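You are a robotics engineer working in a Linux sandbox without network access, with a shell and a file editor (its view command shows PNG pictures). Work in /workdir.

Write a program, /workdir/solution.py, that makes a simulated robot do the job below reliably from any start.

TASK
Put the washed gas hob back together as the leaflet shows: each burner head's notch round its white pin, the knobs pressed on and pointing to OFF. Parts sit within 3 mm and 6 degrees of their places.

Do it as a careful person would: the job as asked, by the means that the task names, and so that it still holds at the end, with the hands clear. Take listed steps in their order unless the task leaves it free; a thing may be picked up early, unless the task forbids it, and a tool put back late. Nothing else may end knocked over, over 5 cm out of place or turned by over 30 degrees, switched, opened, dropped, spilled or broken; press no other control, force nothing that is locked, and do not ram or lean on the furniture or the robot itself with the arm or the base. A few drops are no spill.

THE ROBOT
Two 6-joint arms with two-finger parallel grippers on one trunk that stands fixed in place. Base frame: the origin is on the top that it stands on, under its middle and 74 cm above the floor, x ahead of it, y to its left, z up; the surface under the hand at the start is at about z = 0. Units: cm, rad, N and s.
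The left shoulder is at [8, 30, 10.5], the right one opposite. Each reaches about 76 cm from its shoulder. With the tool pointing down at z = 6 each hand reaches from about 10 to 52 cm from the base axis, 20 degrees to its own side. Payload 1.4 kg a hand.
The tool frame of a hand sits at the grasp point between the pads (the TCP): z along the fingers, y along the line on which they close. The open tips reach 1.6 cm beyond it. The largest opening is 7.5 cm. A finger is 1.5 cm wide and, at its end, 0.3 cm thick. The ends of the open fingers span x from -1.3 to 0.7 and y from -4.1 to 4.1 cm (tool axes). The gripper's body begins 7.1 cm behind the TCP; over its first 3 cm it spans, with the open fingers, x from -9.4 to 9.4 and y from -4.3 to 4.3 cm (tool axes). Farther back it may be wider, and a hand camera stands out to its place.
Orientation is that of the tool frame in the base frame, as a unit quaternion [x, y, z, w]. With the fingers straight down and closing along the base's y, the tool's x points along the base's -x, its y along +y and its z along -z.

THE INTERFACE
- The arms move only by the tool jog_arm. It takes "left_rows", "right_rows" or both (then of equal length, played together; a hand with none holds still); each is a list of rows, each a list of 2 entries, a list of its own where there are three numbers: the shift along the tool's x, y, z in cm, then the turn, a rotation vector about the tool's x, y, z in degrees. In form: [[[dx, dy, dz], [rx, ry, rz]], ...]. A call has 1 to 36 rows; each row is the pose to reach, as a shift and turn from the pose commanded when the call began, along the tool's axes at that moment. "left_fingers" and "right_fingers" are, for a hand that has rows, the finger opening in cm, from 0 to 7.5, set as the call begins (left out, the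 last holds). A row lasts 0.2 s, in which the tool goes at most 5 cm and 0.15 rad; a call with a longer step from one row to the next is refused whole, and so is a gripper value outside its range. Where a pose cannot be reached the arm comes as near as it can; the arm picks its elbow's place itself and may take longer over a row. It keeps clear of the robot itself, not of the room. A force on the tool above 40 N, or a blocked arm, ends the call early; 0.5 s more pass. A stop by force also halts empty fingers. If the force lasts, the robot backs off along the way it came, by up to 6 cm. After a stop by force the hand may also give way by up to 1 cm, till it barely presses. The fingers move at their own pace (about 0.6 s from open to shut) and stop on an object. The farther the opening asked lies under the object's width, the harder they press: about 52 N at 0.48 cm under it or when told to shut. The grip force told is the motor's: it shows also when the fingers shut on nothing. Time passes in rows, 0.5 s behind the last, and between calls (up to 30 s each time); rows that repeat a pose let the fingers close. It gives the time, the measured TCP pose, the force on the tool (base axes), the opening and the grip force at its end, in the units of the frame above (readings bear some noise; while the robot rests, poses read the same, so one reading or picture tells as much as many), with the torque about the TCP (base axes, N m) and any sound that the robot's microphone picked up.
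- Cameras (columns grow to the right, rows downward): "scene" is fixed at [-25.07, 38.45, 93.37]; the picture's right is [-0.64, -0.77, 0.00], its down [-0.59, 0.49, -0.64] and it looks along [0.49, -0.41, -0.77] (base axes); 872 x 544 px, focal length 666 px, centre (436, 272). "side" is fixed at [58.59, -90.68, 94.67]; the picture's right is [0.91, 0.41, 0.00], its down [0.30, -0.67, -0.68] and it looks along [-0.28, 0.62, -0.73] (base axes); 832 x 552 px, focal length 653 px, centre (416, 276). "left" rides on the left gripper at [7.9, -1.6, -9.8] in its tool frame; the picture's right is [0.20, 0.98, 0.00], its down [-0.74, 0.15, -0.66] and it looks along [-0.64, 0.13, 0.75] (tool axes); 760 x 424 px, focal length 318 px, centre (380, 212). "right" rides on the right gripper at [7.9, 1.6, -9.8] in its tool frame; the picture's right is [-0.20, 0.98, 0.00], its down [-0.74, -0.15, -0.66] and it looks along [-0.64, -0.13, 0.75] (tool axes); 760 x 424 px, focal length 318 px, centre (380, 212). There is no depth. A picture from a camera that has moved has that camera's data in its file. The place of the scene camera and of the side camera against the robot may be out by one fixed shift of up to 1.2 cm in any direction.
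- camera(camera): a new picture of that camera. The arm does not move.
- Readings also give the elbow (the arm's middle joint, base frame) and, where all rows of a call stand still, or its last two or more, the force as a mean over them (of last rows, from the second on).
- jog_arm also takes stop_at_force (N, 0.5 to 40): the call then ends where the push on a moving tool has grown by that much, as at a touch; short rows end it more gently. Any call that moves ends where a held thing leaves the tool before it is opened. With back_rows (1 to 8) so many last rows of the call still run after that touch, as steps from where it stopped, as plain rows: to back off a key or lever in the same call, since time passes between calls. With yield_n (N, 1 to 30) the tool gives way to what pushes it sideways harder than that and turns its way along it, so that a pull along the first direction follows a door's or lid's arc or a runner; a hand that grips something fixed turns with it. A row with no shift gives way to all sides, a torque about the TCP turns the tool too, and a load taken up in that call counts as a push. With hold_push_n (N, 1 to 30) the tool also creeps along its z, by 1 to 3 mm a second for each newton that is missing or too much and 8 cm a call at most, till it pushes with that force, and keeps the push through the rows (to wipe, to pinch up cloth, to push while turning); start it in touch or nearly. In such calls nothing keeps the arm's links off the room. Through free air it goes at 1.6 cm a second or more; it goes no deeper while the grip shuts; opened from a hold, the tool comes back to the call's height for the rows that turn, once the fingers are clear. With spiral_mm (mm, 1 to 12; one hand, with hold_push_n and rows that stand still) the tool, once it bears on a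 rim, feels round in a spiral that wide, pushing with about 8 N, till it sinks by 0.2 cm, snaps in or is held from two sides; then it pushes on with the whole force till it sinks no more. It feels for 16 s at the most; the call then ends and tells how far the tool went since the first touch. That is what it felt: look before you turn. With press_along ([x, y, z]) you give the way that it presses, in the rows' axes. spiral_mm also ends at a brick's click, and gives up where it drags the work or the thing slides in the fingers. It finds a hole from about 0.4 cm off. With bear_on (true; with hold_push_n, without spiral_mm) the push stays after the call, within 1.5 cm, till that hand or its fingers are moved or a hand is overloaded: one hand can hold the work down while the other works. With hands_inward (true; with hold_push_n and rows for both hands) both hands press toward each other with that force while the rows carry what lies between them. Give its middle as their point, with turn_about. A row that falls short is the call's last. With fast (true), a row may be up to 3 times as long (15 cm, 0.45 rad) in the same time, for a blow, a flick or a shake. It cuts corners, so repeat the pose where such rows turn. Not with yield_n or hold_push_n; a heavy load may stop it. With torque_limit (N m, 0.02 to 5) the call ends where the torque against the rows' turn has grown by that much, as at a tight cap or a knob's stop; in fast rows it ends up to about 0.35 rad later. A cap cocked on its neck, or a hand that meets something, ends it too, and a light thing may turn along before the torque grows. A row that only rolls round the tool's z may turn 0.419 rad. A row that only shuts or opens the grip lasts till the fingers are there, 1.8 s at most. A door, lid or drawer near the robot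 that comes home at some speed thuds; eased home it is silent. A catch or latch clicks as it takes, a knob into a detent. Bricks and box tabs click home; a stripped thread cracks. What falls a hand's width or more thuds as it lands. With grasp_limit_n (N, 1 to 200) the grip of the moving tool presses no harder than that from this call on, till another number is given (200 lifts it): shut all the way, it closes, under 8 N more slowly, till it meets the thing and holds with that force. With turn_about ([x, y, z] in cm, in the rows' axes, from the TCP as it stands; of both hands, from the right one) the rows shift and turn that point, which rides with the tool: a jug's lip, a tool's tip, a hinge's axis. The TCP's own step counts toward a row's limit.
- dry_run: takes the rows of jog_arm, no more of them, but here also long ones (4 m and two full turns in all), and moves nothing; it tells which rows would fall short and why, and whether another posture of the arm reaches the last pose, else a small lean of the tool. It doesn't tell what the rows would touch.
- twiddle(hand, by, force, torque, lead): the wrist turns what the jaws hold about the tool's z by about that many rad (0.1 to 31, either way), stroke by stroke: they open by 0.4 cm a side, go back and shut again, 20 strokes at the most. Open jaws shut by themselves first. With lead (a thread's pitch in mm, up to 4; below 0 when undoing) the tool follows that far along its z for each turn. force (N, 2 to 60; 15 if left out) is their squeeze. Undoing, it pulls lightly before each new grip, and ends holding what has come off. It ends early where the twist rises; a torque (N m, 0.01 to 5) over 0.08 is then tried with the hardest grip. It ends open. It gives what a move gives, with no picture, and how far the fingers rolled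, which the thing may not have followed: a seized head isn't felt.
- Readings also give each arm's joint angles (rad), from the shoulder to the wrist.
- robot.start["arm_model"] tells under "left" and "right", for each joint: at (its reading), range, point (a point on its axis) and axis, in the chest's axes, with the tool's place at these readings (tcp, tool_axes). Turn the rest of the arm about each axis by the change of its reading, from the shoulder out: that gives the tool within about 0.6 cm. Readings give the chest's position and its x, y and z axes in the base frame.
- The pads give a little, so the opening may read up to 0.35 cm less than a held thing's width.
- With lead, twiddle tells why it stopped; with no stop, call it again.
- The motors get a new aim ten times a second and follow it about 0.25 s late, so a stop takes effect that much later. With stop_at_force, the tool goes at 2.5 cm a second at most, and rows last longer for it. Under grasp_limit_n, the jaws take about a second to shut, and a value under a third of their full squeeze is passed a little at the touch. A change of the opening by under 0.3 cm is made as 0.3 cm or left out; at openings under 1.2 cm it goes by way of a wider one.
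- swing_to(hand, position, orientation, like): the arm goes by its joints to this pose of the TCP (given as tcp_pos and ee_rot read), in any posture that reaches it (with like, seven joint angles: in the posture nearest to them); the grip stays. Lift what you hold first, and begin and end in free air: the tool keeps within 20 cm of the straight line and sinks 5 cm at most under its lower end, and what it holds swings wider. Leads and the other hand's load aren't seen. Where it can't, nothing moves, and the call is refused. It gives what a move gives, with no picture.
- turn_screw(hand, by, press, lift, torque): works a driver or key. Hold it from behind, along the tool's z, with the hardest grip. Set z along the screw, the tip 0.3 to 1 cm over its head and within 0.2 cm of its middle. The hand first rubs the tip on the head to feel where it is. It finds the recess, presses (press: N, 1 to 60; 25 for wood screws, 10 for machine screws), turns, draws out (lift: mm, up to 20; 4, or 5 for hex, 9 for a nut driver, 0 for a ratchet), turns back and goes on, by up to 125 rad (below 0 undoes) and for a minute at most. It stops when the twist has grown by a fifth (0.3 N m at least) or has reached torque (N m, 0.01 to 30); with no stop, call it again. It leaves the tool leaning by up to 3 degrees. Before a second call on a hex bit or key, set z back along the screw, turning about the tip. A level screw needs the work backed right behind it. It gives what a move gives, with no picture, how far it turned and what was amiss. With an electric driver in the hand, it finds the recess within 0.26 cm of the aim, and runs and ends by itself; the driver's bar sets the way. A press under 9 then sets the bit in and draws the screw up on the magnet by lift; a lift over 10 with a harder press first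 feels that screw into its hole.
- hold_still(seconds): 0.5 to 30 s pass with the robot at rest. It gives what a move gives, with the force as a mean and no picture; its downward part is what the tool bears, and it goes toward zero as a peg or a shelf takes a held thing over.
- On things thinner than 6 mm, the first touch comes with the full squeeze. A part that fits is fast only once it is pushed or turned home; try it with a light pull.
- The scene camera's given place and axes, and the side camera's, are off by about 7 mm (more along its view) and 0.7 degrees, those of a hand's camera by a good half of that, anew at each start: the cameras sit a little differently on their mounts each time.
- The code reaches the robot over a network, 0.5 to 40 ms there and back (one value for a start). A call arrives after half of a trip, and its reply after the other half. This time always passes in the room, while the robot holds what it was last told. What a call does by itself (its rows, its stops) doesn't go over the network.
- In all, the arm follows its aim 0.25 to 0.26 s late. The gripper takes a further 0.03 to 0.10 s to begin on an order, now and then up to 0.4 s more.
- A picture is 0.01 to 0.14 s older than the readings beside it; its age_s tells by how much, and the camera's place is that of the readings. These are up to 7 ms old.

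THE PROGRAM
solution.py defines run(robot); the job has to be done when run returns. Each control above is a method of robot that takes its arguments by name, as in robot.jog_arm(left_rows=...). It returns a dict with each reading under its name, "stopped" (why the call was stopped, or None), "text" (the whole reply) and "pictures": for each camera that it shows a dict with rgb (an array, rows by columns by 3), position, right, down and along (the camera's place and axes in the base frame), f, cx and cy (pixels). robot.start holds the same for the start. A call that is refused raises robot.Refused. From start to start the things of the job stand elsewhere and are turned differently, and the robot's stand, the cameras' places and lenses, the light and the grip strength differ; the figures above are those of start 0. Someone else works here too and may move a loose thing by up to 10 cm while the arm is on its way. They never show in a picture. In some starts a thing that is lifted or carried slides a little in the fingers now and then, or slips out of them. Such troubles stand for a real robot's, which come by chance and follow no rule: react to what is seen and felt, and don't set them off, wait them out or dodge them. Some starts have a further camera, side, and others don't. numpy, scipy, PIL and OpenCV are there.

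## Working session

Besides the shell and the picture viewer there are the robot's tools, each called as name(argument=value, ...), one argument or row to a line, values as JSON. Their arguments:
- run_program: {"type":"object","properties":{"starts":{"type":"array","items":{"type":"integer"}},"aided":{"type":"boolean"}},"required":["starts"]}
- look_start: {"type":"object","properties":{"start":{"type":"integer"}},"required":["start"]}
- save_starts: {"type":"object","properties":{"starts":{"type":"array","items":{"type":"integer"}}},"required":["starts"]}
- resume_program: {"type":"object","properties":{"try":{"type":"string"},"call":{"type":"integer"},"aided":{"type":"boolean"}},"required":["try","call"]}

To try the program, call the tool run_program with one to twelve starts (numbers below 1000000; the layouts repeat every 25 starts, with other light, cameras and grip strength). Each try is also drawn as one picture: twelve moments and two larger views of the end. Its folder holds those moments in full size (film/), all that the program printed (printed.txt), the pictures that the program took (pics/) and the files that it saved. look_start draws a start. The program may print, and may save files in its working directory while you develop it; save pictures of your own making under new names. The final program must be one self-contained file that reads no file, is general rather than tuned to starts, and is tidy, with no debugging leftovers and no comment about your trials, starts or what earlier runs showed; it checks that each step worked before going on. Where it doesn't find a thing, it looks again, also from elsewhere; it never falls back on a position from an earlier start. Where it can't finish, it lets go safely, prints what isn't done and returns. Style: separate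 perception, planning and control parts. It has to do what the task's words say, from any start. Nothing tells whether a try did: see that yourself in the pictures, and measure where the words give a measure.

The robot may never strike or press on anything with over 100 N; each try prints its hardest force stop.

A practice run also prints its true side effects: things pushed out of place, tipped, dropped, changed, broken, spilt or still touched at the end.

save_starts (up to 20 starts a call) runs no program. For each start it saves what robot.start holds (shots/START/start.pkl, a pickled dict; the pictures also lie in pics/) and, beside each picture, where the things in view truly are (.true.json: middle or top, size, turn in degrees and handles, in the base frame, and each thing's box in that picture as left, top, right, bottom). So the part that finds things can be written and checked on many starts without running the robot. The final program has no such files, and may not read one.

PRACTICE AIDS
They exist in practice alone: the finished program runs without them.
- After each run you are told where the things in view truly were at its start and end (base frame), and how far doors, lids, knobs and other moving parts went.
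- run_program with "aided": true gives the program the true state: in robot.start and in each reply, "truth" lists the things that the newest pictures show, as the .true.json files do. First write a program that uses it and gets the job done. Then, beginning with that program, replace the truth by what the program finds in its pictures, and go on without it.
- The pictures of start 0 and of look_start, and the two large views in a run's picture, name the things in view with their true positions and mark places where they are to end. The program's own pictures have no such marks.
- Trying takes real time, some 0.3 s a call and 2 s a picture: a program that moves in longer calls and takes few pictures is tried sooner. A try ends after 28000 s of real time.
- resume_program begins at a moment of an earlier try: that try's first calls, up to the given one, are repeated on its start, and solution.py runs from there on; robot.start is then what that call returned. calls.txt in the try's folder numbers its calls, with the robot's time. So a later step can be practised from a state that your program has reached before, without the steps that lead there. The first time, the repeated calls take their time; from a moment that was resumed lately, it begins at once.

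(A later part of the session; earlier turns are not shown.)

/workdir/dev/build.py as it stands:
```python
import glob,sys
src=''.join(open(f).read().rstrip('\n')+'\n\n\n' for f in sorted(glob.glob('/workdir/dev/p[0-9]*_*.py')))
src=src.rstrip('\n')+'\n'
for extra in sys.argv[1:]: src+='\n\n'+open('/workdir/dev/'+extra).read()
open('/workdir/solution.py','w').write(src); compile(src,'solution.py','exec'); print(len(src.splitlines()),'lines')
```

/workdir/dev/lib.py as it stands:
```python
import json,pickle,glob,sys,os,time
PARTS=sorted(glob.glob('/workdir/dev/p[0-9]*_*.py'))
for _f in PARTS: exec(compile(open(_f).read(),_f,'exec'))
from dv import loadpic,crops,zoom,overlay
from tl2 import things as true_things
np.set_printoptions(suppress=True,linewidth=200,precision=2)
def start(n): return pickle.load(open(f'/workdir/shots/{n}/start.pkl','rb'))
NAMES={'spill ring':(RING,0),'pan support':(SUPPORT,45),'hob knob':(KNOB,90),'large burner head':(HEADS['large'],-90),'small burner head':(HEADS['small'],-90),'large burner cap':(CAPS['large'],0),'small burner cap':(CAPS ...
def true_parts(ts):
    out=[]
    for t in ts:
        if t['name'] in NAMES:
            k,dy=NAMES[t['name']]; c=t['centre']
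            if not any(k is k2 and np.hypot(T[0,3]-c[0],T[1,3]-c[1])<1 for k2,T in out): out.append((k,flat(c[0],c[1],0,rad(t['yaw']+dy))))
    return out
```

run_program(
  starts=[82,52,53,55,56,58,62,63],
  aided=true,
)

```text
start 82: the program ran to its end; ended at 717 s after 415 calls; force stops 0; side effects: none; picture: runs/029_start82/film.png
truly, at the start (base frame, cm): spill ring middle [36.7, 2.9, 0.9], turned 83.0 degrees; large burner head middle [22.7, -16.3, 1.3], turned -167.0 degrees; large burner cap middle [24.3, -51.8, 0.8], turned 157.0 degrees; pan support middle [32.6, 21.5, 3.1], turned -3.0 degrees; spill ring middle [40.8, -52.9, 0.9], turned -92.0 degrees; small burner head middle [1.6, -51.4, 1.3], turned 61.0 degrees; small burner cap middle [22.7, -4.7, 0.8], turned -75.0 degrees; pan support middle [30.5, -72.2, 3.1], turned 6.0 degrees; hob knob middle [6.5, 14.4, 1.5], turned 32.0 degrees; hob knob middle [24.2, -33.6, 1.5], turned -15.0 degrees; new spray plate middle [39.5, 45.5, 0.8], turned -90.0 degrees; limescaled spray plate middle [28.5, 45.5, 0.8], turned -90.0 degrees; hob leaflet middle [63.4, -28.3, 13.3], turned -86.0 degrees; clamping knob middle [18.5, 46.5, 0.9], turned -90.0 degrees; spray head leaflet middle [56.4, 60.5, 13.3], turned -90.0 degrees
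truly, at the end (base frame, cm): spill ring middle [42.0, -16.5, 5.9], turned 43.0 degrees; large burner head middle [41.9, -16.5, 7.5], turned -91.0 degrees; large burner cap middle [41.9, -16.4, 8.9], turned -126.0 degrees; pan support middle [42.0, -16.5, 8.1], turned -1.0 degrees; spill ring middle [42.0, -35.5, 5.9], turned -68.0 degrees; small burner head middle [42.1, -35.5, 7.5], turned -90.0 degrees; small burner cap middle [42.1, -35.5, 8.9], turned -175.0 degrees; pan support middle [42.1, -35.6, 8.1], turned 1.0 degrees; hob knob middle [29.7, -20.0, 6.7], turned -89.0 degrees; hob knob middle [29.7, -32.0, 6.7], turned -90.0 degrees; clamping knob middle [18.5, 46.5, 0.9], turned -90.0 degrees; limescaled spray plate middle [28.5, 45.5, 0.8], turned -90.0 degrees; new spray plate middle [39.5, 45.5, 0.8], turned -90.0 degrees; spray guard middle [18.5, 74.0, 1.3], turned -90.0 degrees; scrap tray middle [36.0, 74.0, 1.3], turned -90.0 degrees

start 52: the program ran to its end; ended at 684 s after 373 calls; force stops 0; side effects: none; picture: runs/029_start52/film.png
truly, at the start (base frame, cm): spill ring middle [35.1, 7.8, 0.9], turned -64.0 degrees; large burner head middle [15.9, 1.7, 1.3], turned 170.0 degrees; large burner cap middle [6.8, -48.1, 0.8], turned 83.0 degrees; pan support middle [56.1, 25.0, 3.1], turned -157.0 degrees; spill ring middle [26.8, -47.5, 0.9], turned -31.0 degrees; small burner head middle [36.1, -64.6, 1.3], turned -4.0 degrees; small burner cap middle [20.2, 19.2, 0.8], turned 76.0 degrees; pan support middle [50.7, -64.6, 3.1], turned -101.0 degrees; hob knob middle [23.7, -16.3, 1.5], turned 72.0 degrees; hob knob middle [17.3, -31.0, 1.5], turned -12.0 degrees; new spray plate middle [39.5, 50.5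, 0.8], turned -90.0 degrees; limescaled spray plate middle [28.5, 50.5, 0.8], turned -90.0 degrees; bearing ring middle [28.5, -81.0, 0.5], turned -90.0 degrees; bearing ring middle [28.5, -88.5, 0.5], turned -90.0 degrees; thumb nut middle [36.5, -85.0, 0.9], turned -90.0 degrees; spray head leaflet middle [56.4, 65.5, 13.3], turned -90.0 degrees
truly, at the end (base frame, cm): spill ring middle [41.9, -30.4, 5.9], turned -127.0 degrees; large burner head middle [41.9, -11.5, 7.5], turned -91.0 degrees; large burner cap middle [41.9, -11.5, 8.9], turned -138.0 degrees; pan support middle [42.0, -11.5, 8.1], turned -179.0 degrees; spill ring middle [41.9, -11.5, 5.9], turned 2.0 degrees; small burner head middle [42.1, -30.5, 7.5], turned -89.0 degrees; small burner cap middle [42.1, -30.5, 8.9], turned 6.0 degrees; pan support middle [42.1, -30.5, 8.1], turned -89.0 degrees; hob knob middle [29.7, -15.0, 6.7], turned -90.0 degrees; hob knob middle [29.7, -27.0, 6.7], turned -90.0 degrees; clamping knob middle [18.5, 51.5, 0.9], turned -90.0 degrees; limescaled spray plate middle [28.5, 50.5, 0.8], turned -90.0 degrees; new spray plate middle [39.5, 50.5, 0.8], turned -90.0 degrees; spray guard middle [18.5, 79.0, 1.3], turned -90.0 degrees

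start 53: the program ran to its end; ended at 756 s after 425 calls; force stops 0; side effects: none; picture: runs/029_start53/film.png
truly, at the start (base frame, cm): spill ring middle [51.7, 9.1, 0.9], turned -101.0 degrees; large burner head middle [43.6, 25.1, 1.3], turned -151.0 degrees; large burner cap middle [22.8, -67.1, 0.8], turned 10.0 degrees; pan support middle [28.1, 26.6, 3.1], turned 139.0 degrees; spill ring middle [31.5, -49.4, 0.9], turned -130.0 degrees; small burner head middle [17.3, -30.4, 1.3], turned -39.0 degrees; small burner cap middle [31.2, 1.9, 0.8], turned 103.0 degrees; pan support middle [50.3, -68.1, 3.1], turned -4.0 degrees; hob knob middle [21.0, -6.1, 1.5], turned -75.0 degrees; hob knob middle [7.3, -43.4, 1.5], turned -10.0 degrees; new spray plate middle [39.5, 50.5, 0.8], turned -90.0 degrees; hob leaflet middle [63.5, -25.2, 13.3], turned -89.0 degrees; limescaled spray plate middle [28.5, 50.5, 0.8], turned -90.0 degrees; clamping knob middle [18.5, 51.5, 0.9], turned -90.0 degrees; spray head leaflet middle [56.4, 65.5, 13.3], turned -90.0 degrees
truly, at the end (base frame, cm): spill ring middle [42.0, -11.5, 5.9], turned -135.0 degrees; large burner head middle [41.9, -11.5, 7.5], turned -90.0 degrees; large burner cap middle [41.8, -11.5, 8.9], turned 100.0 degrees; pan support middle [41.9, -11.5, 8.1], turned -179.0 degrees; spill ring middle [42.0, -30.4, 5.9], turned -83.0 degrees; small burner head middle [42.1, -30.5, 7.5], turned -90.0 degrees; small burner cap middle [42.2, -30.5, 8.9], turned 34.0 degrees; pan support middle [42.0, -30.3, 8.1], turned 1.0 degrees; hob knob middle [29.7, -15.0, 6.7], turned -90.0 degrees; hob knob middle [29.7, -27.0, 6.7], turned -89.0 degrees; clamping knob middle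 [18.5, 51.5, 0.9], turned -90.0 degrees; limescaled spray plate middle [28.5, 50.5, 0.8], turned -90.0 degrees; new spray plate middle [39.5, 50.5, 0.8], turned -90.0 degrees

start 55: the program ran to its end; ended at 708 s after 415 calls; force stops 0; side effects: none; picture: runs/029_start55/film.png
truly, at the start (base frame, cm): spill ring middle [46.7, -0.1, 0.9], turned -98.0 degrees; large burner head middle [20.4, -7.2, 1.3], turned 137.0 degrees; large burner cap middle [6.0, -57.6, 0.8], turned 98.0 degrees; pan support middle [48.1, 18.2, 3.1], turned -174.0 degrees; spill ring middle [32.2, -57.8, 0.9], turned -74.0 degrees; small burner head middle [19.3, -39.5, 1.3], turned -58.0 degrees; small burner cap middle [19.2, 8.8, 0.8], turned 12.0 degrees; pan support middle [53.1, -71.6, 3.1], turned 40.0 degrees; hob knob middle [27.9, 19.7, 1.5], turned -74.0 degrees; hob knob middle [14.4, -63.0, 1.5], turned 151.0 degrees; new spray plate middle [39.5, 45.5, 0.8], turned -90.0 degrees; limescaled spray plate middle [28.5, 45.5, 0.8], turned -90.0 degrees; clamping knob middle [18.5, 46.5, 0.9], turned -90.0 degrees; spray head leaflet middle [56.4, 60.5, 13.3], turned -90.0 degrees; bearing ring middle [28.5, -86.0, 0.5], turned -90.0 degrees; thumb nut middle [36.5, -90.0, 0.9], turned -90.0 degrees
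truly, at the end (base frame, cm): spill ring middle [41.9, -35.5, 5.9], turned -162.0 degrees; large burner head middle [41.9, -16.5, 7.5], turned -89.0 degrees; large burner cap middle [41.8, -16.6, 8.9], turned -152.0 degrees; pan support middle [42.0, -16.6, 8.1], turned 180.0 degrees; spill ring middle [41.9, -16.4, 5.9], turned -22.0 degrees; small burner head middle [42.0, -35.5, 7.5], turned -90.0 degrees; small burner cap middle [41.9, -35.5, 8.9], turned -68.0 degrees; pan support middle [42.0, -35.5, 8.1], turned 1.0 degrees; hob knob middle [29.7, -20.0, 6.7], turned -90.0 degrees; hob knob middle [29.7, -32.0, 6.7], turned -90.0 degrees; clamping knob middle [18.5, 46.5, 0.9], turned -90.0 degrees; limescaled spray plate middle [28.5, 45.5, 0.8], turned -90.0 degrees; new spray plate middle [39.5, 45.5, 0.8], turned -90.0 degrees; spray guard middle [18.5, 74.0, 1.3], turned -90.0 degrees; scrap tray middle [36.0, 74.0, 1.3], turned -90.0 degrees

start 56: the program ran to its end; ended at 745 s after 433 calls; force stops 0; side effects: none; picture: runs/029_start56/film.png
truly, at the start (base frame, cm): spill ring middle [35.0, 4.7, 0.9], turned 164.0 degrees; large burner head middle [21.6, -19.9, 1.3], turned 85.0 degrees; large burner cap middle [20.9, -61.1, 0.8], turned -86.0 degrees; pan support middle [30.4, 26.4, 3.1], turned 56.0 degrees; spill ring middle [38.1, -47.2, 0.9], turned 179.0 degrees; small burner head middle [21.2, -47.2, 1.3], turned -53.0 degrees; small burner cap middle [18.9, 9.2, 0.8], turned 116.0 degrees; pan support middle [45.2, -65.4, 3.1], turned 18.0 degrees; hob knob middle [11.1, -10.1, 1.5], turned 5.0 degrees; hob knob middle [13.6, -54.9, 1.5], turned -155.0 degrees; new spray plate middle [39.5, 50.5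, 0.8], turned -90.0 degrees; limescaled spray plate middle [28.5, 50.5, 0.8], turned -90.0 degrees; clamping knob middle [18.5, 51.5, 0.9], turned -90.0 degrees; bearing ring middle [28.5, -81.0, 0.5], turned -90.0 degrees; bearing ring middle [28.5, -88.5, 0.5], turned -90.0 degrees; thumb nut middle [36.5, -85.0, 0.9], turned -90.0 degrees
truly, at the end (base frame, cm): spill ring middle [41.9, -11.5, 5.9], turned 139.0 degrees; large burner head middle [42.0, -11.6, 7.5], turned -90.0 degrees; large burner cap middle [41.9, -11.5, 8.9], turned 46.0 degrees; pan support middle [42.0, -11.7, 8.1], turned 0.0 degrees; spill ring middle [41.9, -30.5, 5.9], turned -110.0 degrees; small burner head middle [42.0, -30.5, 7.5], turned -90.0 degrees; small burner cap middle [42.1, -30.6, 8.9], turned 46.0 degrees; pan support middle [42.0, -30.5, 8.1], turned 1.0 degrees; hob knob middle [29.7, -27.0, 6.7], turned -90.0 degrees; hob knob middle [29.7, -15.0, 6.7], turned -90.0 degrees; clamping knob middle [18.5, 51.5, 0.9], turned -90.0 degrees; limescaled spray plate middle [28.5, 50.5, 0.8], turned -90.0 degrees; new spray plate middle [39.5, 50.5, 0.8], turned -90.0 degrees; spray guard middle [18.5, 79.0, 1.3], turned -90.0 degrees

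start 58: the program ran to its end; ended at 866 s after 407 calls; force stops 0; side effects: none; picture: runs/029_start58/film.png
truly, at the start (base frame, cm): spill ring middle [34.9, 6.0, 0.9], turned 94.0 degrees; large burner head middle [22.1, -16.5, 1.3], turned 53.0 degrees; large burner cap middle [21.0, -47.0, 0.8], turned 1.0 degrees; pan support middle [54.4, 24.1, 3.1], turned 98.0 degrees; spill ring middle [36.1, -53.0, 0.9], turned -128.0 degrees; small burner head middle [19.8, -37.9, 1.3], turned -82.0 degrees; small burner cap middle [17.6, 16.1, 0.8], turned -66.0 degrees; pan support middle [56.5, -69.5, 3.1], turned -107.0 degrees; hob knob middle [21.9, -5.3, 1.5], turned 37.0 degrees; hob knob middle [22.9, -29.6, 1.5], turned -167.0 degrees; new spray plate middle [39.5, 50.5, 0.8], turned -90.0 degrees; limescaled spray plate middle [28.5, 50.5, 0.8], turned -90.0 degrees; bearing ring middle [28.5, -81.0, 0.5], turned -90.0 degrees; thumb nut middle [36.5, -85.0, 0.9], turned -90.0 degrees; bearing ring middle [28.5, -88.5, 0.5], turned -90.0 degrees; spray head leaflet middle [56.4, 65.5, 13.3], turned -90.0 degrees
truly, at the end (base frame, cm): spill ring middle [41.9, -30.6, 5.9], turned 13.0 degrees; large burner head middle [42.0, -11.4, 7.5], turned -91.0 degrees; large burner cap middle [41.9, -11.4, 8.9], turned 106.0 degrees; pan support middle [42.0, -11.4, 8.1], turned 90.0 degrees; spill ring middle [41.9, -11.4, 5.9], turned -42.0 degrees; small burner head middle [42.1, -30.5, 7.5], turned -90.0 degrees; small burner cap middle [42.1, -30.4, 8.9], turned -158.0 degrees; pan support middle [42.0, -30.6, 8.1], turned 0.0 degrees; hob knob middle [29.7, -27.0, 6.7], turned -90.0 degrees; hob knob middle [29.7,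 -15.0, 6.7], turned -89.0 degrees; clamping knob middle [18.5, 51.5, 0.9], turned -90.0 degrees; limescaled spray plate middle [28.5, 50.5, 0.8], turned -90.0 degrees; new spray plate middle [39.5, 50.5, 0.8], turned -90.0 degrees

start 62: the program ran to its end; ended at 825 s after 458 calls; force stops 0; side effects: none; picture: runs/029_start62/film.png
truly, at the start (base frame, cm): spill ring middle [34.5, 4.9, 0.9], turned -93.0 degrees; large burner head middle [20.1, 26.4, 1.3], turned -50.0 degrees; large burner cap middle [14.7, -8.6, 0.8], turned 89.0 degrees; pan support middle [37.8, 26.6, 3.1], turned -93.0 degrees; spill ring middle [54.6, -46.7, 0.9], turned 168.0 degrees; small burner head middle [25.4, -54.7, 1.3], turned 12.0 degrees; small burner cap middle [21.8, 3.4, 0.8], turned -32.0 degrees; pan support middle [44.4, -66.9, 3.1], turned -168.0 degrees; hob knob middle [22.5, -36.4, 1.5], turned -63.0 degrees; hob knob middle [40.4, -46.5, 1.5], turned 119.0 degrees; new spray plate middle [39.5, 50.5, 0.8], turned -90.0 degrees; limescaled spray plate middle [28.5, 50.5, 0.8], turned -90.0 degrees; clamping knob middle [18.5, 51.5, 0.9], turned -90.0 degrees; bearing ring middle [28.5, -81.0, 0.5], turned -90.0 degrees; bearing ring middle [28.5, -88.5, 0.5], turned -90.0 degrees; thumb nut middle [36.5, -85.0, 0.9], turned -90.0 degrees
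truly, at the end (base frame, cm): spill ring middle [42.0, -11.6, 5.9], turned -120.0 degrees; large burner head middle [41.9, -11.5, 7.5], turned -89.0 degrees; large burner cap middle [41.8, -11.5, 8.9], turned 78.0 degrees; pan support middle [42.0, -11.6, 8.1], turned -90.0 degrees; spill ring middle [42.0, -30.5, 5.9], turned -144.0 degrees; small burner head middle [42.1, -30.5, 7.5], turned -89.0 degrees; small burner cap middle [42.1, -30.5, 8.9], turned -102.0 degrees; pan support middle [42.0, -30.5, 8.1], turned -179.0 degrees; hob knob middle [29.7, -15.0, 6.7], turned -90.0 degrees; hob knob middle [29.7, -27.0, 6.7], turned -90.0 degrees; clamping knob middle [18.5, 51.5, 0.9], turned -90.0 degrees; limescaled spray plate middle [28.5, 50.5, 0.8], turned -90.0 degrees; new spray plate middle [39.5, 50.5, 0.8], turned -90.0 degrees

start 63: the program ran to its end; ended at 772 s after 439 calls; force stops 0; side effects: none; picture: runs/029_start63/film.png
truly, at the start (base frame, cm): spill ring middle [38.5, 7.8, 0.9], turned -8.0 degrees; large burner head middle [23.0, -21.9, 1.3], turned 61.0 degrees; large burner cap middle [19.4, -40.9, 0.8], turned 96.0 degrees; pan support middle [54.6, 11.0, 3.1], turned 171.0 degrees; spill ring middle [33.6, -46.4, 0.9], turned 103.0 degrees; small burner head middle [4.0, -44.5, 1.3], turned 163.0 degrees; small burner cap middle [32.8, 22.5, 0.8], turned 125.0 degrees; pan support middle [15.5, -64.4, 3.1], turned -12.0 degrees; hob knob middle [15.7, 3.4, 1.5], turned 118.0 degrees; hob knob middle [45.0, -60.5, 1.5], turned 138.0 degrees; new spray plate middle [39.5, 50.5, 0.8], turned -90.0 degrees; limescaled spray plate middle [28.5, 50.5, 0.8], turned -90.0 degrees; bearing ring middle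 [28.5, -81.0, 0.5], turned -90.0 degrees; thumb nut middle [36.5, -85.0, 0.9], turned -90.0 degrees; bearing ring middle [28.5, -88.5, 0.5], turned -90.0 degrees; end plug middle [44.1, -80.7, 1.0], turned -65.0 degrees
truly, at the end (base frame, cm): spill ring middle [42.0, -30.5, 5.9], turned -79.0 degrees; large burner head middle [41.9, -11.5, 7.5], turned -90.0 degrees; large burner cap middle [41.9, -11.5, 8.9], turned -154.0 degrees; pan support middle [42.1, -11.5, 8.1], turned -180.0 degrees; spill ring middle [41.9, -11.6, 5.9], turned 135.0 degrees; small burner head middle [42.0, -30.5, 7.5], turned -89.0 degrees; small burner cap middle [41.9, -30.5, 8.9], turned 65.0 degrees; pan support middle [42.0, -30.6, 8.1], turned 1.0 degrees; hob knob middle [29.7, -15.0, 6.7], turned -90.0 degrees; hob knob middle [29.7, -27.0, 6.7], turned -90.0 degrees; clamping knob middle [18.5, 51.5, 0.9], turned -90.0 degrees; limescaled spray plate middle [28.5, 50.5, 0.8], turned -90.0 degrees; new spray plate middle [39.5, 50.5, 0.8], turned -90.0 degrees; spray guard middle [18.5, 79.0, 1.3], turned -90.0 degrees
```

```bash
cd /workdir/dev; ./sm 029 2>&1 | cut -c1-200 | head -70; mkdir -p bak/v10; cp p*_*.py bak/v10/; cat s47.py
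```

```text
start52 t 684 ok 10  r20.+ r15.+ r5.+ r25.+ r15.+ r25.+ l30.+ r35.+ r5.+ r5.+
start53 t 756 ok 10  r10! r15.+ l30.+ l35.+ r15v. r15.+ r20.+ r15.+ r35.+ l30..+ r10v. r5.+ r15.+
      [c35 p12 t45] MISHAP in watch the spill ring isn't where it was
start55 t 708 ok 10  r20.+ r15.+ r5.+ r10.+ r15.+ r15.+ l35.+ r55v. r20.+ r5.+ l5v. r5.+
start56 t 745 ok 10  r10! r15.+ r15.+ r10.+ r10.+ r20! r10.+ r15.+ r30.+ l35.+ r5.+ r10.+
      [c83 p25 t114] MISHAP in play the right arm was stopped (stopped in row 5 (right hand): the held thing left the tool; the commande
      [c216 p62 t337] MISHAP in play the right arm was stopped (stopped in row 5 (right hand): the held thing left the tool; the command
start58 t 866 ok 10  r15.+ r15.+ r10.+ r10! r15.+ r20.+ r25.+ r40.+ l30.+ r5.+ r15.+
      [c153 p46 t254] MISHAP in play the right arm was stopped (stopped in row 8 (right hand): the held thing left the tool; the command
start62 t 825 ok 10  r20.+ r15.+ l0v. r15.+ r5.+ r15.+ r15.+ r25..+ l30....+ r20.+ r10.+
start63 t 772 ok 10  r20.+ r15.+ r15v. r20.+ r10.+ r20.+ r35.+ r25.+ l30..+ r25v. r10.+ l25.+
start82 t 717 ok 10  r15! r15.+ r15.+ r30! r30.+ r10.+ r15.+ r15.+ r25.+ r30.+ r25.+ r25v. r5.+
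      [c35 p12 t44] MISHAP in watch the spill ring isn't where it was
      [c114 p34 t181] MISHAP in play the right arm was stopped (stopped in row 5 (right hand): the held thing left the tool; the command
from lib import *
import re
# per confirmed part: measured offset and true offset, both in the hob's frame
H=pickle.load(open('hobs.pkl','rb')); rows={}
for d in sorted(sum((glob.glob(f'/workdir/runs/{b}_*') for b in sys.argv[1].split(',')),[])):
    try: log,sn=pickle.load(open(d+'/log.pkl','rb'))
    except Exception: continue
    n=int(d.split('start')[1])%25; P=H[n][0]; last=None
    if n in (9,16): continue
    P=flat(round(P[0,3]-0.3)+0.41,round(P[1,3]),P[2,3],0)
    hob=[t for s in sn for t in (s['truth'] or []) if t['name'].endswith('hob')]
    for l in open(d+'/trace.txt'):
        m=re.match(r'\[\d+ c\d+ p(\d+).*?\]\s+inspect \((\S+) (\S+) (\S+)',l)
        if m: last=int(m[1]),np.array(m.groups()[1:],float)
        if 'CONFIRMED' in l:
            name=l.split('CONFIRMED ')[1].split(' (')[0]; seat=[s for st in STEPS for s in st if s.name==name][0]; p=last[0]
            if p>=len(sn) or not sn[p-1]['truth']: continue
            T=sn[p]['placed'][-1][1]; place=like(seat.kind.period,seat.pose,T) if seat.kind.period else flat(*seat.pose[:3,3],yaw_of(T))
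            meas=place[:3,:3]@last[1]
            c=[np.array(t['centre']) for t in sn[p-1]['truth'] if t['name'] in NAMES and NAMES[t['name']][0] is seat.kind]
            at=min(c,key=lambda e:norm(e[:2]-(P@seat.pose)[:2,3])); true=apply(inv(P),at)[:2]-seat.pose[:2,3]
            rows.setdefault(seat.kind.family,[]).append((*meas[:2],*true))
            if re.search(sys.argv[2],name): print(d[-11:],name[4:9],'meas',meas[:2],'true',true,'%.2f'%norm(true))
for f,r in rows.items():
    r=np.array(r); print(f,len(r),'meas',r[:,:2].mean(0),r[:,:2].std(0),'true',r[:,2:].mean(0),r[:,2:].std(0),'err',(r[:,:2]-r[:,2:]).mean(0),(r[:,:2]-r[:,2:]).std(0))
```

View /workdir/runs/029_start82/film.png

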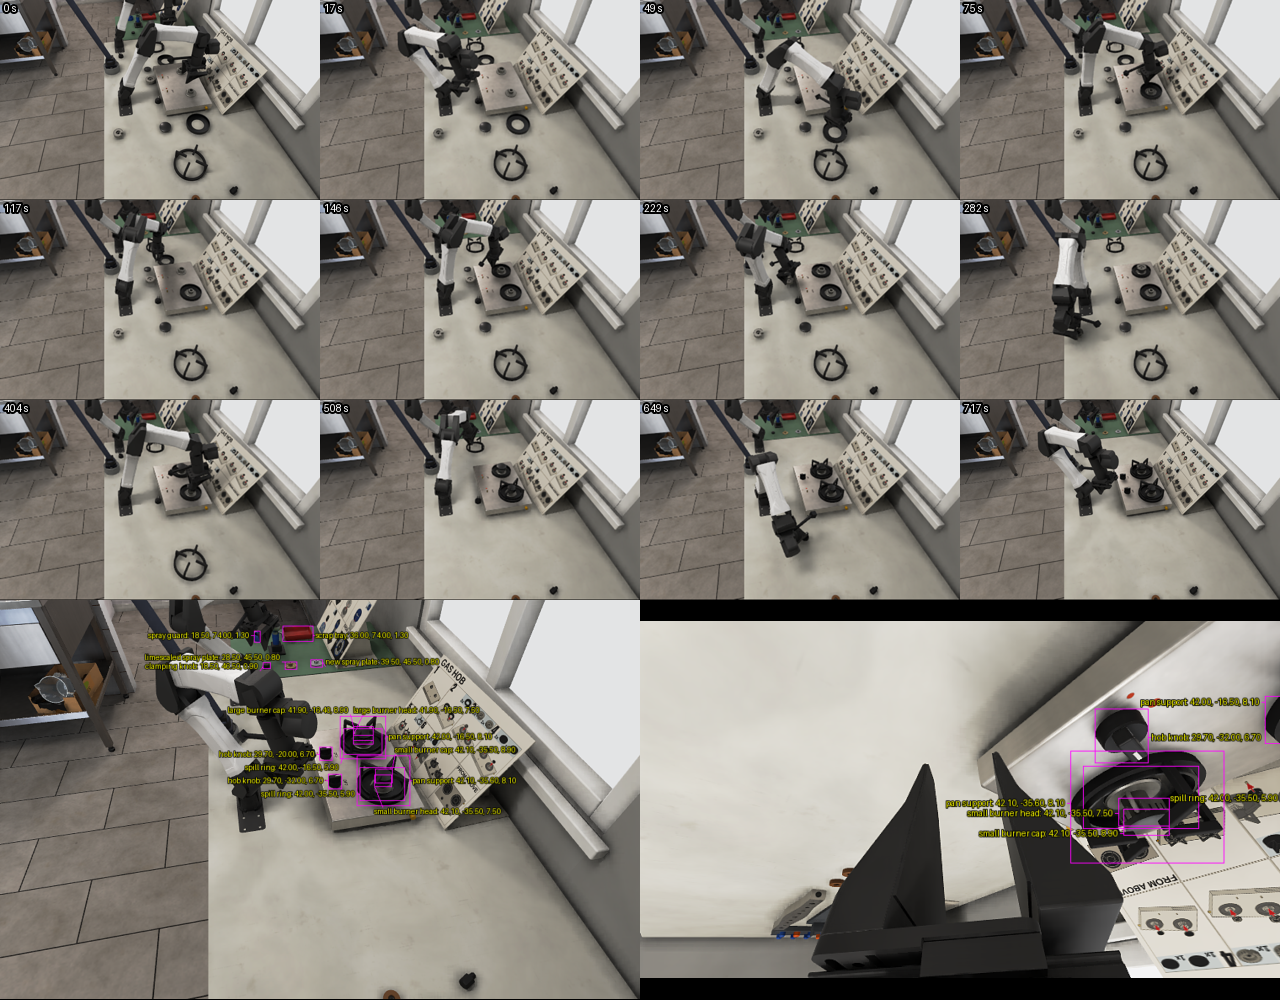

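```bash
cd /workdir/dev; python3 build.py; md5sum /workdir/solution.py; tail -12 /workdir/solution.py; grep -n 'open(\|pickle\|truth\|trace' /workdir/solution.py | head
```

```text
2681 lines
2559fdebbab72ef380200cce21dc0038  /workdir/solution.py
        for seat in self.open_seats:
            print(f"Not done: {seat.name} isn't in its place.")


def run(robot):
    """Does the job. Whatever goes wrong, it ends with the hands empty and drawn back."""
    job = Job(robot)
    try:
        job.work()
    except Exception as trouble:
        print(f"Giving up: {trouble}.")
    job.finish()
```

run_program(
  starts=[100,101,104,109,111,114,117,119],
)

```text
start 100: the program ran to its end; ended at 1654 s after 377 calls; force stops 0; side effects: none; picture: runs/030_start100/film.png
truly, at the start (base frame, cm): spill ring middle [34.0, 8.6, 0.9], turned -135.0 degrees; large burner head middle [21.4, -14.4, 1.3], turned 97.0 degrees; large burner cap middle [20.4, -22.9, 0.8], turned 177.0 degrees; pan support middle [56.7, 24.8, 3.1], turned 157.0 degrees; spill ring middle [37.2, -48.7, 0.9], turned -81.0 degrees; small burner head middle [18.8, -31.1, 1.3], turned -55.0 degrees; small burner cap middle [19.1, 19.8, 0.8], turned -8.0 degrees; pan support middle [15.1, -63.2, 3.1], turned 94.0 degrees; hob knob middle [48.7, 4.4, 1.5], turned 179.0 degrees; hob knob middle [14.9, -38.9, 1.5], turned 134.0 degrees; new spray plate middle [39.5, 50.5, 0.8], turned -90.0 degrees; hob leaflet middle [63.8, -23.9, 13.3], turned -92.0 degrees; limescaled spray plate middle [28.5, 50.5, 0.8], turned -90.0 degrees; clamping knob middle [18.5, 51.5, 0.9], turned -90.0 degrees; spray head leaflet middle [56.4, 65.5, 13.3], turned -90.0 degrees
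truly, at the end (base frame, cm): spill ring middle [41.9, -30.5, 5.9], turned 145.0 degrees; large burner head middle [41.9, -11.5, 7.5], turned -90.0 degrees; large burner cap middle [20.4, -22.9, 0.8], turned 177.0 degrees; pan support middle [56.7, 24.8, 3.1], turned 157.0 degrees; spill ring middle [41.9, -11.6, 5.9], turned -44.0 degrees; small burner head middle [22.3, -30.8, 1.4], turned -38.0 degrees; small burner cap middle [19.1, 19.8, 0.8], turned -8.0 degrees; pan support middle [15.1, -63.2, 3.1], turned 94.0 degrees; hob knob middle [48.7, 4.4, 1.5], turned 179.0 degrees; hob knob middle [14.9, -38.9, 1.5], turned 134.0 degrees; clamping knob middle [18.5, 51.5, 0.9], turned -90.0 degrees; limescaled spray plate middle [28.5, 50.5, 0.8], turned -90.0 degrees; new spray plate middle [39.5, 50.5, 0.8], turned -90.0 degrees; spray guard middle [18.5, 79.0, 1.3], turned -90.0 degrees
Trying again: the right arm was stopped (stopped in row 5 (right hand): the held thing left the tool; the commanded pose is now the measured one).
Trying again: there is no way to set the small burner head upright.
Trying again: there is no way to set the small burner head upright.
Trying again: there is no way to set the small burner head upright.
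Trying again: there is no way to set the small burner head upright.
Trying again: there is no way to set the small burner head upright.
Trying again: there is no way to set the small burner head upright.
Trying again: there is no way to set the small burner head upright.
Trying again: there is no way to set the small burner head upright.
Trying again: there is no way to set the small burner head upright.
Trying again: there is no way to set the small burner head upright.
Trying again: there is no way to set the small burner head upright.
Trying again: there is no way to set the small burner head upright.
Trying again: there is no way to set the small burner head upright.
Trying again: there is no way to set the small burner head upright.
Trying again: there is no way to set the small burner head upright.
Trying again: there is no way to set the small burner head upright.
Trying again: there is no way to set the small burner head upright.
Trying again: there is no way to set the small burner head upright.
Trying again: there is no way to set the small burner head upright.
Trying again: there is no way to set the small burner head upright.
Trying again: there is no way to set the small burner head upright.
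Trying again: there is no way to set the small burner head upright.
Trying again: there is no way to set the small burner head upright.
Trying again: there is no way to set the small burner head upright.
Trying again: there is no way to set the small burner head upright.
Trying again: there is no way to set the small burner head upright.
Trying again: there is no way to set the small burner head upright.
Giving up: a small burner head can't be put in its place.
Not done: the small burner head isn't in its place.
Not done: the large burner cap isn't in its place.
Not done: the small burner cap isn't in its place.
Not done: the large burner's pan support isn't in its place.
Not done: the small burner's pan support isn't in its place.
Not done: the left knob isn't in its place.
Not done: the right knob isn't in its place.

start 101: the program ran to its end; ended at 933 s after 525 calls; force stops 0; side effects: none; picture: runs/030_start101/film.png
truly, at the start (base frame, cm): spill ring middle [41.2, 8.0, 0.9], turned -107.0 degrees; large burner head middle [8.7, -15.9, 1.3], turned 83.0 degrees; large burner cap middle [10.7, -55.3, 0.8], turned 161.0 degrees; pan support middle [41.8, 28.3, 3.1], turned -71.0 degrees; spill ring middle [56.6, -51.1, 0.9], turned 100.0 degrees; small burner head middle [17.8, -39.1, 1.3], turned 136.0 degrees; small burner cap middle [26.8, 18.0, 0.8], turned -150.0 degrees; pan support middle [38.0, -68.3, 3.1], turned 13.0 degrees; hob knob middle [17.6, -17.3, 1.5], turned 34.0 degrees; hob knob middle [22.5, -28.2, 1.5], turned 120.0 degrees; new spray plate middle [39.5, 50.5, 0.8], turned -90.0 degrees; limescaled spray plate middle [28.5, 50.5, 0.8], turned -90.0 degrees; bearing ring middle [28.5, -81.0, 0.5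], turned -90.0 degrees; clamping knob middle [18.5, 51.5, 0.9], turned -90.0 degrees; bearing ring middle [28.5, -88.5, 0.5], turned -90.0 degrees; thumb nut middle [36.5, -85.0, 0.9], turned -90.0 degrees
truly, at the end (base frame, cm): spill ring middle [42.1, -11.6, 5.9], turned -100.0 degrees; large burner head middle [41.9, -11.5, 7.5], turned -90.0 degrees; large burner cap middle [41.9, -11.5, 8.9], turned -69.0 degrees; pan support middle [42.0, -11.4, 8.1], turned -90.0 degrees; spill ring middle [42.0, -30.6, 5.9], turned 130.0 degrees; small burner head middle [42.1, -30.5, 7.5], turned -90.0 degrees; small burner cap middle [42.1, -30.5, 8.9], turned 140.0 degrees; pan support middle [42.0, -30.6, 8.1], turned 1.0 degrees; hob knob middle [29.7, -27.0, 6.7], turned -90.0 degrees; hob knob middle [29.7, -15.0, 6.7], turned -89.0 degrees; clamping knob middle [18.5, 51.5, 0.9], turned -90.0 degrees; limescaled spray plate middle [28.5, 50.5, 0.8], turned -90.0 degrees; new spray plate middle [39.5, 50.5, 0.8], turned -90.0 degrees; spray guard middle [18.5, 79.0, 1.3], turned -90.0 degrees
Trying again: no large burner head is to be seen.

start 104: the program ran to its end; ended at 741 s after 426 calls; force stops 0; side effects: none; picture: runs/030_start104/film.png
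truly, at the start (base frame, cm): spill ring middle [35.5, 67.3, 0.9], turned 8.0 degrees; large burner head middle [17.6, 64.6, 1.3], turned -39.0 degrees; large burner cap middle [21.0, 6.0, 0.8], turned 146.0 degrees; pan support middle [31.3, 85.7, 3.1], turned 86.0 degrees; spill ring middle [38.6, 7.3, 0.9], turned 116.0 degrees; small burner head middle [15.5, -4.7, 1.3], turned -154.0 degrees; small burner cap middle [0.6, 70.8, 0.8], turned 80.0 degrees; pan support middle [46.3, -12.1, 3.1], turned -138.0 degrees; hob knob middle [15.4, 74.3, 1.5], turned -22.0 degrees; hob knob middle [15.1, 25.2, 1.5], turned -36.0 degrees; end plug middle [39.1, -32.8, 1.0], turned -115.0 degrees; end plug middle [39.1, -25.7, 1.0], turned -65.0 degrees; thumb nut middle [31.5, -30.0, 0.9], turned -90.0 degrees; hob leaflet middle [58.1, 39.0, 13.3], turned -91.0 degrees; bearing ring middle [23.5, -26.0, 0.5], turned -90.0 degrees; bearing ring middle [23.5, -33.5, 0.5], turned -90.0 degrees
truly, at the end (base frame, cm): spill ring middle [37.0, 24.5, 5.9], turned -15.0 degrees; large burner head middle [37.0, 43.6, 7.5], turned -89.0 degrees; large burner cap middle [37.0, 43.6, 8.9], turned -114.0 degrees; pan support middle [37.0, 24.4, 8.1], turned 0.0 degrees; spill ring middle [37.0, 43.5, 5.9], turned -178.0 degrees; small burner head middle [37.1, 24.5, 7.5], turned -87.0 degrees; small burner cap middle [37.1, 24.4, 8.9], turned -24.0 degrees; pan support middle [37.0, 43.6, 8.1], turned -90.0 degrees; hob knob middle [24.7, 40.0, 6.7], turned -89.0 degrees; hob knob middle [24.7, 28.0, 6.7], turned -89.0 degrees; bearing ring middle [23.5, -33.5, 0.5], turned -90.0 degrees; bearing ring middle [23.5, -26.0, 0.5], turned -90.0 degrees; thumb nut middle [31.5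, -30.0, 0.9], turned -90.0 degrees; wash arm middle [22.0, -60.0, 1.2], turned -90.0 degrees; end plug middle [39.1, -32.8, 1.0], turned -115.0 degrees; end plug middle [39.1, -25.7, 1.0], turned -65.0 degrees

start 109: the program ran to its end; ended at 794 s after 402 calls; force stops 0; side effects: none; picture: runs/030_start109/film.png
truly, at the start (base frame, cm): spill ring middle [16.6, 9.8, 0.9], turned 163.0 degrees; large burner head middle [6.5, -14.7, 1.3], turned -36.0 degrees; large burner cap middle [24.1, -30.4, 0.8], turned -48.0 degrees; pan support middle [-13.1, 13.6, 3.1], turned -164.0 degrees; spill ring middle [53.4, -27.3, 0.9], turned 60.0 degrees; small burner head middle [54.2, -53.6, 1.3], turned -34.0 degrees; small burner cap middle [22.8, 26.7, 0.8], turned 121.0 degrees; pan support middle [69.7, -35.6, 3.1], turned 42.0 degrees; hob knob middle [10.8, -7.6, 1.5], turned -44.0 degrees; hob knob middle [33.2, -31.7, 1.5], turned 138.0 degrees; hob leaflet middle [54.1, 5.0, 13.3], turned -47.0 degrees; bearing ring middle [70.4, -58.3, 0.5], turned -45.0 degrees
truly, at the end (base frame, cm): spill ring middle [30.8, 0.2, 5.9], turned 141.0 degrees; large burner head middle [30.7, 0.3, 7.5], turned -45.0 degrees; large burner cap middle [30.7, 0.2, 8.9], turned 47.0 degrees; pan support middle [30.6, 0.1, 8.1], turned -134.0 degrees; spill ring middle [44.2, -13.1, 5.9], turned 82.0 degrees; small burner head middle [44.1, -13.0, 7.5], turned -43.0 degrees; small burner cap middle [44.1, -13.0, 8.9], turned 136.0 degrees; pan support middle [44.3, -13.1, 8.1], turned 46.0 degrees; hob knob middle [33.0, -19.3, 6.7], turned -46.0 degrees; hob knob middle [24.5, -10.8, 6.7], turned -45.0 degrees; new spray plate middle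 [-14.8, 42.4, 0.8], turned -45.0 degrees; spray head leaflet middle [-13.5, 65.0, 13.3], turned -45.0 degrees; limescaled spray plate middle [-22.6, 34.6, 0.8], turned -45.0 degrees

start 111: the program ran to its end; ended at 755 s after 422 calls; force stops 0; side effects: none; picture: runs/030_start111/film.png
truly, at the start (base frame, cm): spill ring middle [42.8, 65.3, 0.9], turned 168.0 degrees; large burner head middle [27.7, 68.7, 1.3], turned -45.0 degrees; large burner cap middle [22.6, 35.5, 0.8], turned 119.0 degrees; pan support middle [38.2, 85.7, 3.1], turned -66.0 degrees; spill ring middle [36.9, 11.5, 0.9], turned -163.0 degrees; small burner head middle [16.6, 21.1, 1.3], turned 45.0 degrees; small burner cap middle [19.0, 69.0, 0.8], turned -98.0 degrees; pan support middle [37.5, -9.2, 3.1], turned -90.0 degrees; hob knob middle [18.9, 44.9, 1.5], turned -47.0 degrees; hob knob middle [16.6, 54.7, 1.5], turned -167.0 degrees; end plug middle [44.1, -27.8, 1.0], turned -115.0 degrees; thumb nut middle [36.5, -25.0, 0.9], turned -90.0 degrees; end plug middle [44.1, -20.7, 1.0], turned -65.0 degrees; bearing ring middle [28.5, -28.5, 0.5], turned -90.0 degrees; bearing ring middle [28.5, -21.0, 0.5], turned -90.0 degrees; hob leaflet middle [64.3, 37.5, 13.3], turned -89.0 degrees
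truly, at the end (base frame, cm): spill ring middle [41.9, 48.4, 5.9], turned 130.0 degrees; large burner head middle [42.1, 48.5, 7.5], turned -90.0 degrees; large burner cap middle [42.1, 48.6, 8.9], turned 160.0 degrees; pan support middle [42.1, 48.5, 8.1], turned -90.0 degrees; spill ring middle [41.9, 29.5, 5.9], turned -148.0 degrees; small burner head middle [42.0, 29.6, 7.5], turned -91.0 degrees; small burner cap middle [41.9, 29.5, 8.9], turned -158.0 degrees; pan support middle [41.9, 29.5, 8.1], turned -90.0 degrees; hob knob middle [29.7, 33.0, 6.7], turned -90.0 degrees; hob knob middle [29.7, 45.0, 6.7], turned -90.0 degrees; bearing ring middle [28.5, -28.5, 0.5], turned -90.0 degrees; wash arm middle [27.0, -55.0, 1.2], turned -90.0 degrees; bearing ring middle [28.5, -21.0, 0.5], turned -90.0 degrees; thumb nut middle [36.5, -25.0, 0.9], turned -90.0 degrees; end plug middle [44.1, -27.8, 1.0], turned -115.0 degrees; end plug middle [44.1, -20.7, 1.0], turned -65.0 degrees

start 114: the program ran to its end; ended at 802 s after 471 calls; force stops 0; side effects: none; picture: runs/030_start114/film.png
truly, at the start (base frame, cm): spill ring middle [37.3, 3.9, 0.9], turned -103.0 degrees; large burner head middle [7.9, -15.1, 1.3], turned -43.0 degrees; large burner cap middle [7.9, -45.4, 0.8], turned -29.0 degrees; pan support middle [41.5, 23.2, 3.1], turned 80.0 degrees; spill ring middle [51.2, -58.5, 0.9], turned 55.0 degrees; small burner head middle [16.4, -30.4, 1.3], turned -140.0 degrees; small burner cap middle [15.0, -5.6, 0.8], turned 37.0 degrees; pan support middle [26.8, -73.2, 3.1], turned -172.0 degrees; hob knob middle [17.2, -20.6, 1.5], turned 167.0 degrees; hob knob middle [18.7, -60.5, 1.5], turned -55.0 degrees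; hob leaflet middle [58.4, -25.9, 13.3], turned -88.0 degrees; new spray plate middle [34.5, 45.5, 0.8], turned -90.0 degrees; limescaled spray plate middle [23.5, 45.5, 0.8], turned -90.0 degrees; spray head leaflet middle [51.4, 60.5, 13.3], turned -90.0 degrees; clamping knob middle [13.5, 46.5, 0.9], turned -90.0 degrees
truly, at the end (base frame, cm): spill ring middle [37.0, -16.6, 5.9], turned -151.0 degrees; large burner head middle [36.9, -16.4, 7.5], turned -89.0 degrees; large burner cap middle [36.9, -16.4, 8.9], turned 36.0 degrees; pan support middle [37.1, -16.7, 8.1], turned 90.0 degrees; spill ring middle [37.0, -35.5, 5.9], turned 91.0 degrees; small burner head middle [37.1, -35.6, 7.5], turned -89.0 degrees; small burner cap middle [37.0, -35.6, 8.9], turned -65.0 degrees; pan support middle [36.9, -35.7, 8.1], turned -179.0 degrees; hob knob middle [24.7, -32.0, 6.7], turned -90.0 degrees; hob knob middle [24.7, -20.0, 6.7], turned -90.0 degrees; clamping knob middle [13.5, 46.5, 0.9], turned -90.0 degrees; limescaled spray plate middle [23.5, 45.5, 0.8], turned -90.0 degrees; new spray plate middle [34.5, 45.5, 0.8], turned -90.0 degrees; scrap tray middle [31.0, 74.0, 1.3], turned -90.0 degrees; spray head leaflet middle [51.4, 60.5, 13.3], turned -90.0 degrees; hob leaflet middle [58.4, -25.9, 13.3], turned -88.0 degrees
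Trying again: the large burner cap has moved.
Trying again: the large burner cap has moved.
Trying again: the right arm was stopped (stopped in row 1 (right hand): the held thing left the tool; the commanded pose is now the measured one).
Trying again: the pan support isn't seen in the fingers.

start 117: the program ran to its end; ended at 923 s after 526 calls; force stops 0; side effects: none; picture: runs/030_start117/film.png
truly, at the start (base frame, cm): spill ring middle [38.6, 67.2, 0.9], turned -144.0 degrees; large burner head middle [18.4, 64.0, 1.3], turned -70.0 degrees; large burner cap middle [30.1, -4.9, 0.8], turned 135.0 degrees; pan support middle [41.2, 90.0, 3.1], turned 63.0 degrees; spill ring middle [28.0, 12.4, 0.9], turned -51.0 degrees; small burner head middle [9.6, 5.8, 1.3], turned 14.0 degrees; small burner cap middle [23.2, 82.8, 0.8], turned -82.0 degrees; pan support middle [57.1, 2.4, 3.1], turned 68.0 degrees; hob knob middle [23.4, 35.0, 1.5], turned 2.0 degrees; hob knob middle [18.9, 42.4, 1.5], turned -14.0 degrees; end plug middle [44.1, -27.8, 1.0], turned -115.0 degrees; thumb nut middle [36.5, -25.0, 0.9], turned -90.0 degrees; end plug middle [44.1, -20.7, 1.0], turned -65.0 degrees; bearing ring middle [28.5, -28.5, 0.5], turned -90.0 degrees; bearing ring middle [28.5, -21.0, 0.5], turned -90.0 degrees; hob leaflet middle [63.3, 45.4, 13.3], turned -88.0 degrees
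truly, at the end (base frame, cm): spill ring middle [42.0, 29.5, 5.9], turned 146.0 degrees; large burner head middle [42.0, 48.4, 7.5], turned -89.0 degrees; large burner cap middle [42.1, 48.4, 8.9], turned -144.0 degrees; pan support middle [42.1, 29.4, 8.1], turned 0.0 degrees; spill ring middle [42.1, 48.5, 5.9], turned -9.0 degrees; small burner head middle [42.1, 29.5, 7.5], turned -90.0 degrees; small burner cap middle [42.2, 29.5, 8.9], turned -128.0 degrees; pan support middle [42.2, 48.5, 8.1], turned -90.0 degrees; hob knob middle [29.7, 33.0, 6.7], turned -89.0 degrees; hob knob middle [29.7, 45.0, 6.7], turned -91.0 degrees; bearing ring middle [28.5, -28.5, 0.5], turned -90.0 degrees; wash arm middle [27.0, -55.0, 1.2], turned -90.0 degrees; bearing ring middle [28.5, -21.0, 0.5], turned -90.0 degrees; thumb nut middle [36.5, -25.0, 0.9], turned -90.0 degrees; end plug middle [44.1, -27.8, 1.0], turned -115.0 degrees; end plug middle [44.1, -20.7, 1.0], turned -65.0 degrees
Trying again: the right arm was stopped (stopped in row 5 (right hand): the held thing left the tool; the commanded pose is now the measured one).
Trying again: the large burner's pan support doesn't sit right.
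Trying again: the large burner's pan support doesn't sit right.

start 119: the program ran to its end; ended at 717 s after 427 calls; force stops 0; side effects: none; picture: runs/030_start119/film.png
truly, at the start (base frame, cm): spill ring middle [30.9, 3.9, 0.9], turned 124.0 degrees; large burner head middle [14.2, 0.5, 1.3], turned -158.0 degrees; large burner cap middle [33.4, -66.9, 0.8], turned 63.0 degrees; pan support middle [55.1, 20.2, 3.1], turned -47.0 degrees; spill ring middle [41.2, -53.1, 0.9], turned 19.0 degrees; small burner head middle [13.6, -49.7, 1.3], turned 27.0 degrees; small burner cap middle [17.2, 13.6, 0.8], turned 140.0 degrees; pan support middle [48.0, -72.5, 3.1], turned 114.0 degrees; hob knob middle [16.9, -12.3, 1.5], turned 32.0 degrees; hob knob middle [24.3, -46.8, 1.5], turned 72.0 degrees; new spray plate middle [39.5, 45.5, 0.8], turned -90.0 degrees; limescaled spray plate middle [28.5, 45.5, 0.8], turned -90.0 degrees; spray head leaflet middle [56.4, 60.5, 13.3], turned -90.0 degrees; bearing ring middle [28.5, -86.0, 0.5], turned -90.0 degrees; thumb nut middle [36.5, -90.0, 0.9], turned -90.0 degrees; bearing ring middle [28.5, -93.5, 0.5], turned -90.0 degrees
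truly, at the end (base frame, cm): spill ring middle [42.0, -35.4, 5.9], turned 46.0 degrees; large burner head middle [42.1, -16.5, 7.5], turned -91.0 degrees; large burner cap middle [42.0, -16.5, 8.9], turned 134.0 degrees; pan support middle [42.1, -16.6, 8.1], turned -90.0 degrees; spill ring middle [41.9, -16.5, 5.9], turned 68.0 degrees; small burner head middle [42.0, -35.4, 7.5], turned -88.0 degrees; small burner cap middle [42.0, -35.5, 8.9], turned 40.0 degrees; pan support middle [42.1, -35.4, 8.1], turned 91.0 degrees; hob knob middle [29.7, -20.0, 6.7], turned -90.0 degrees; hob knob middle [29.7, -32.0, 6.7], turned -90.0 degrees; clamping knob middle [18.5, 46.5, 0.9], turned -90.0 degrees; limescaled spray plate middle [28.5, 45.5, 0.8], turned -90.0 degrees; new spray plate middle [39.5, 45.5, 0.8], turned -90.0 degrees; scrap tray middle [36.0, 74.0, 1.3], turned -90.0 degrees
Trying again: the spill ring has moved.
```

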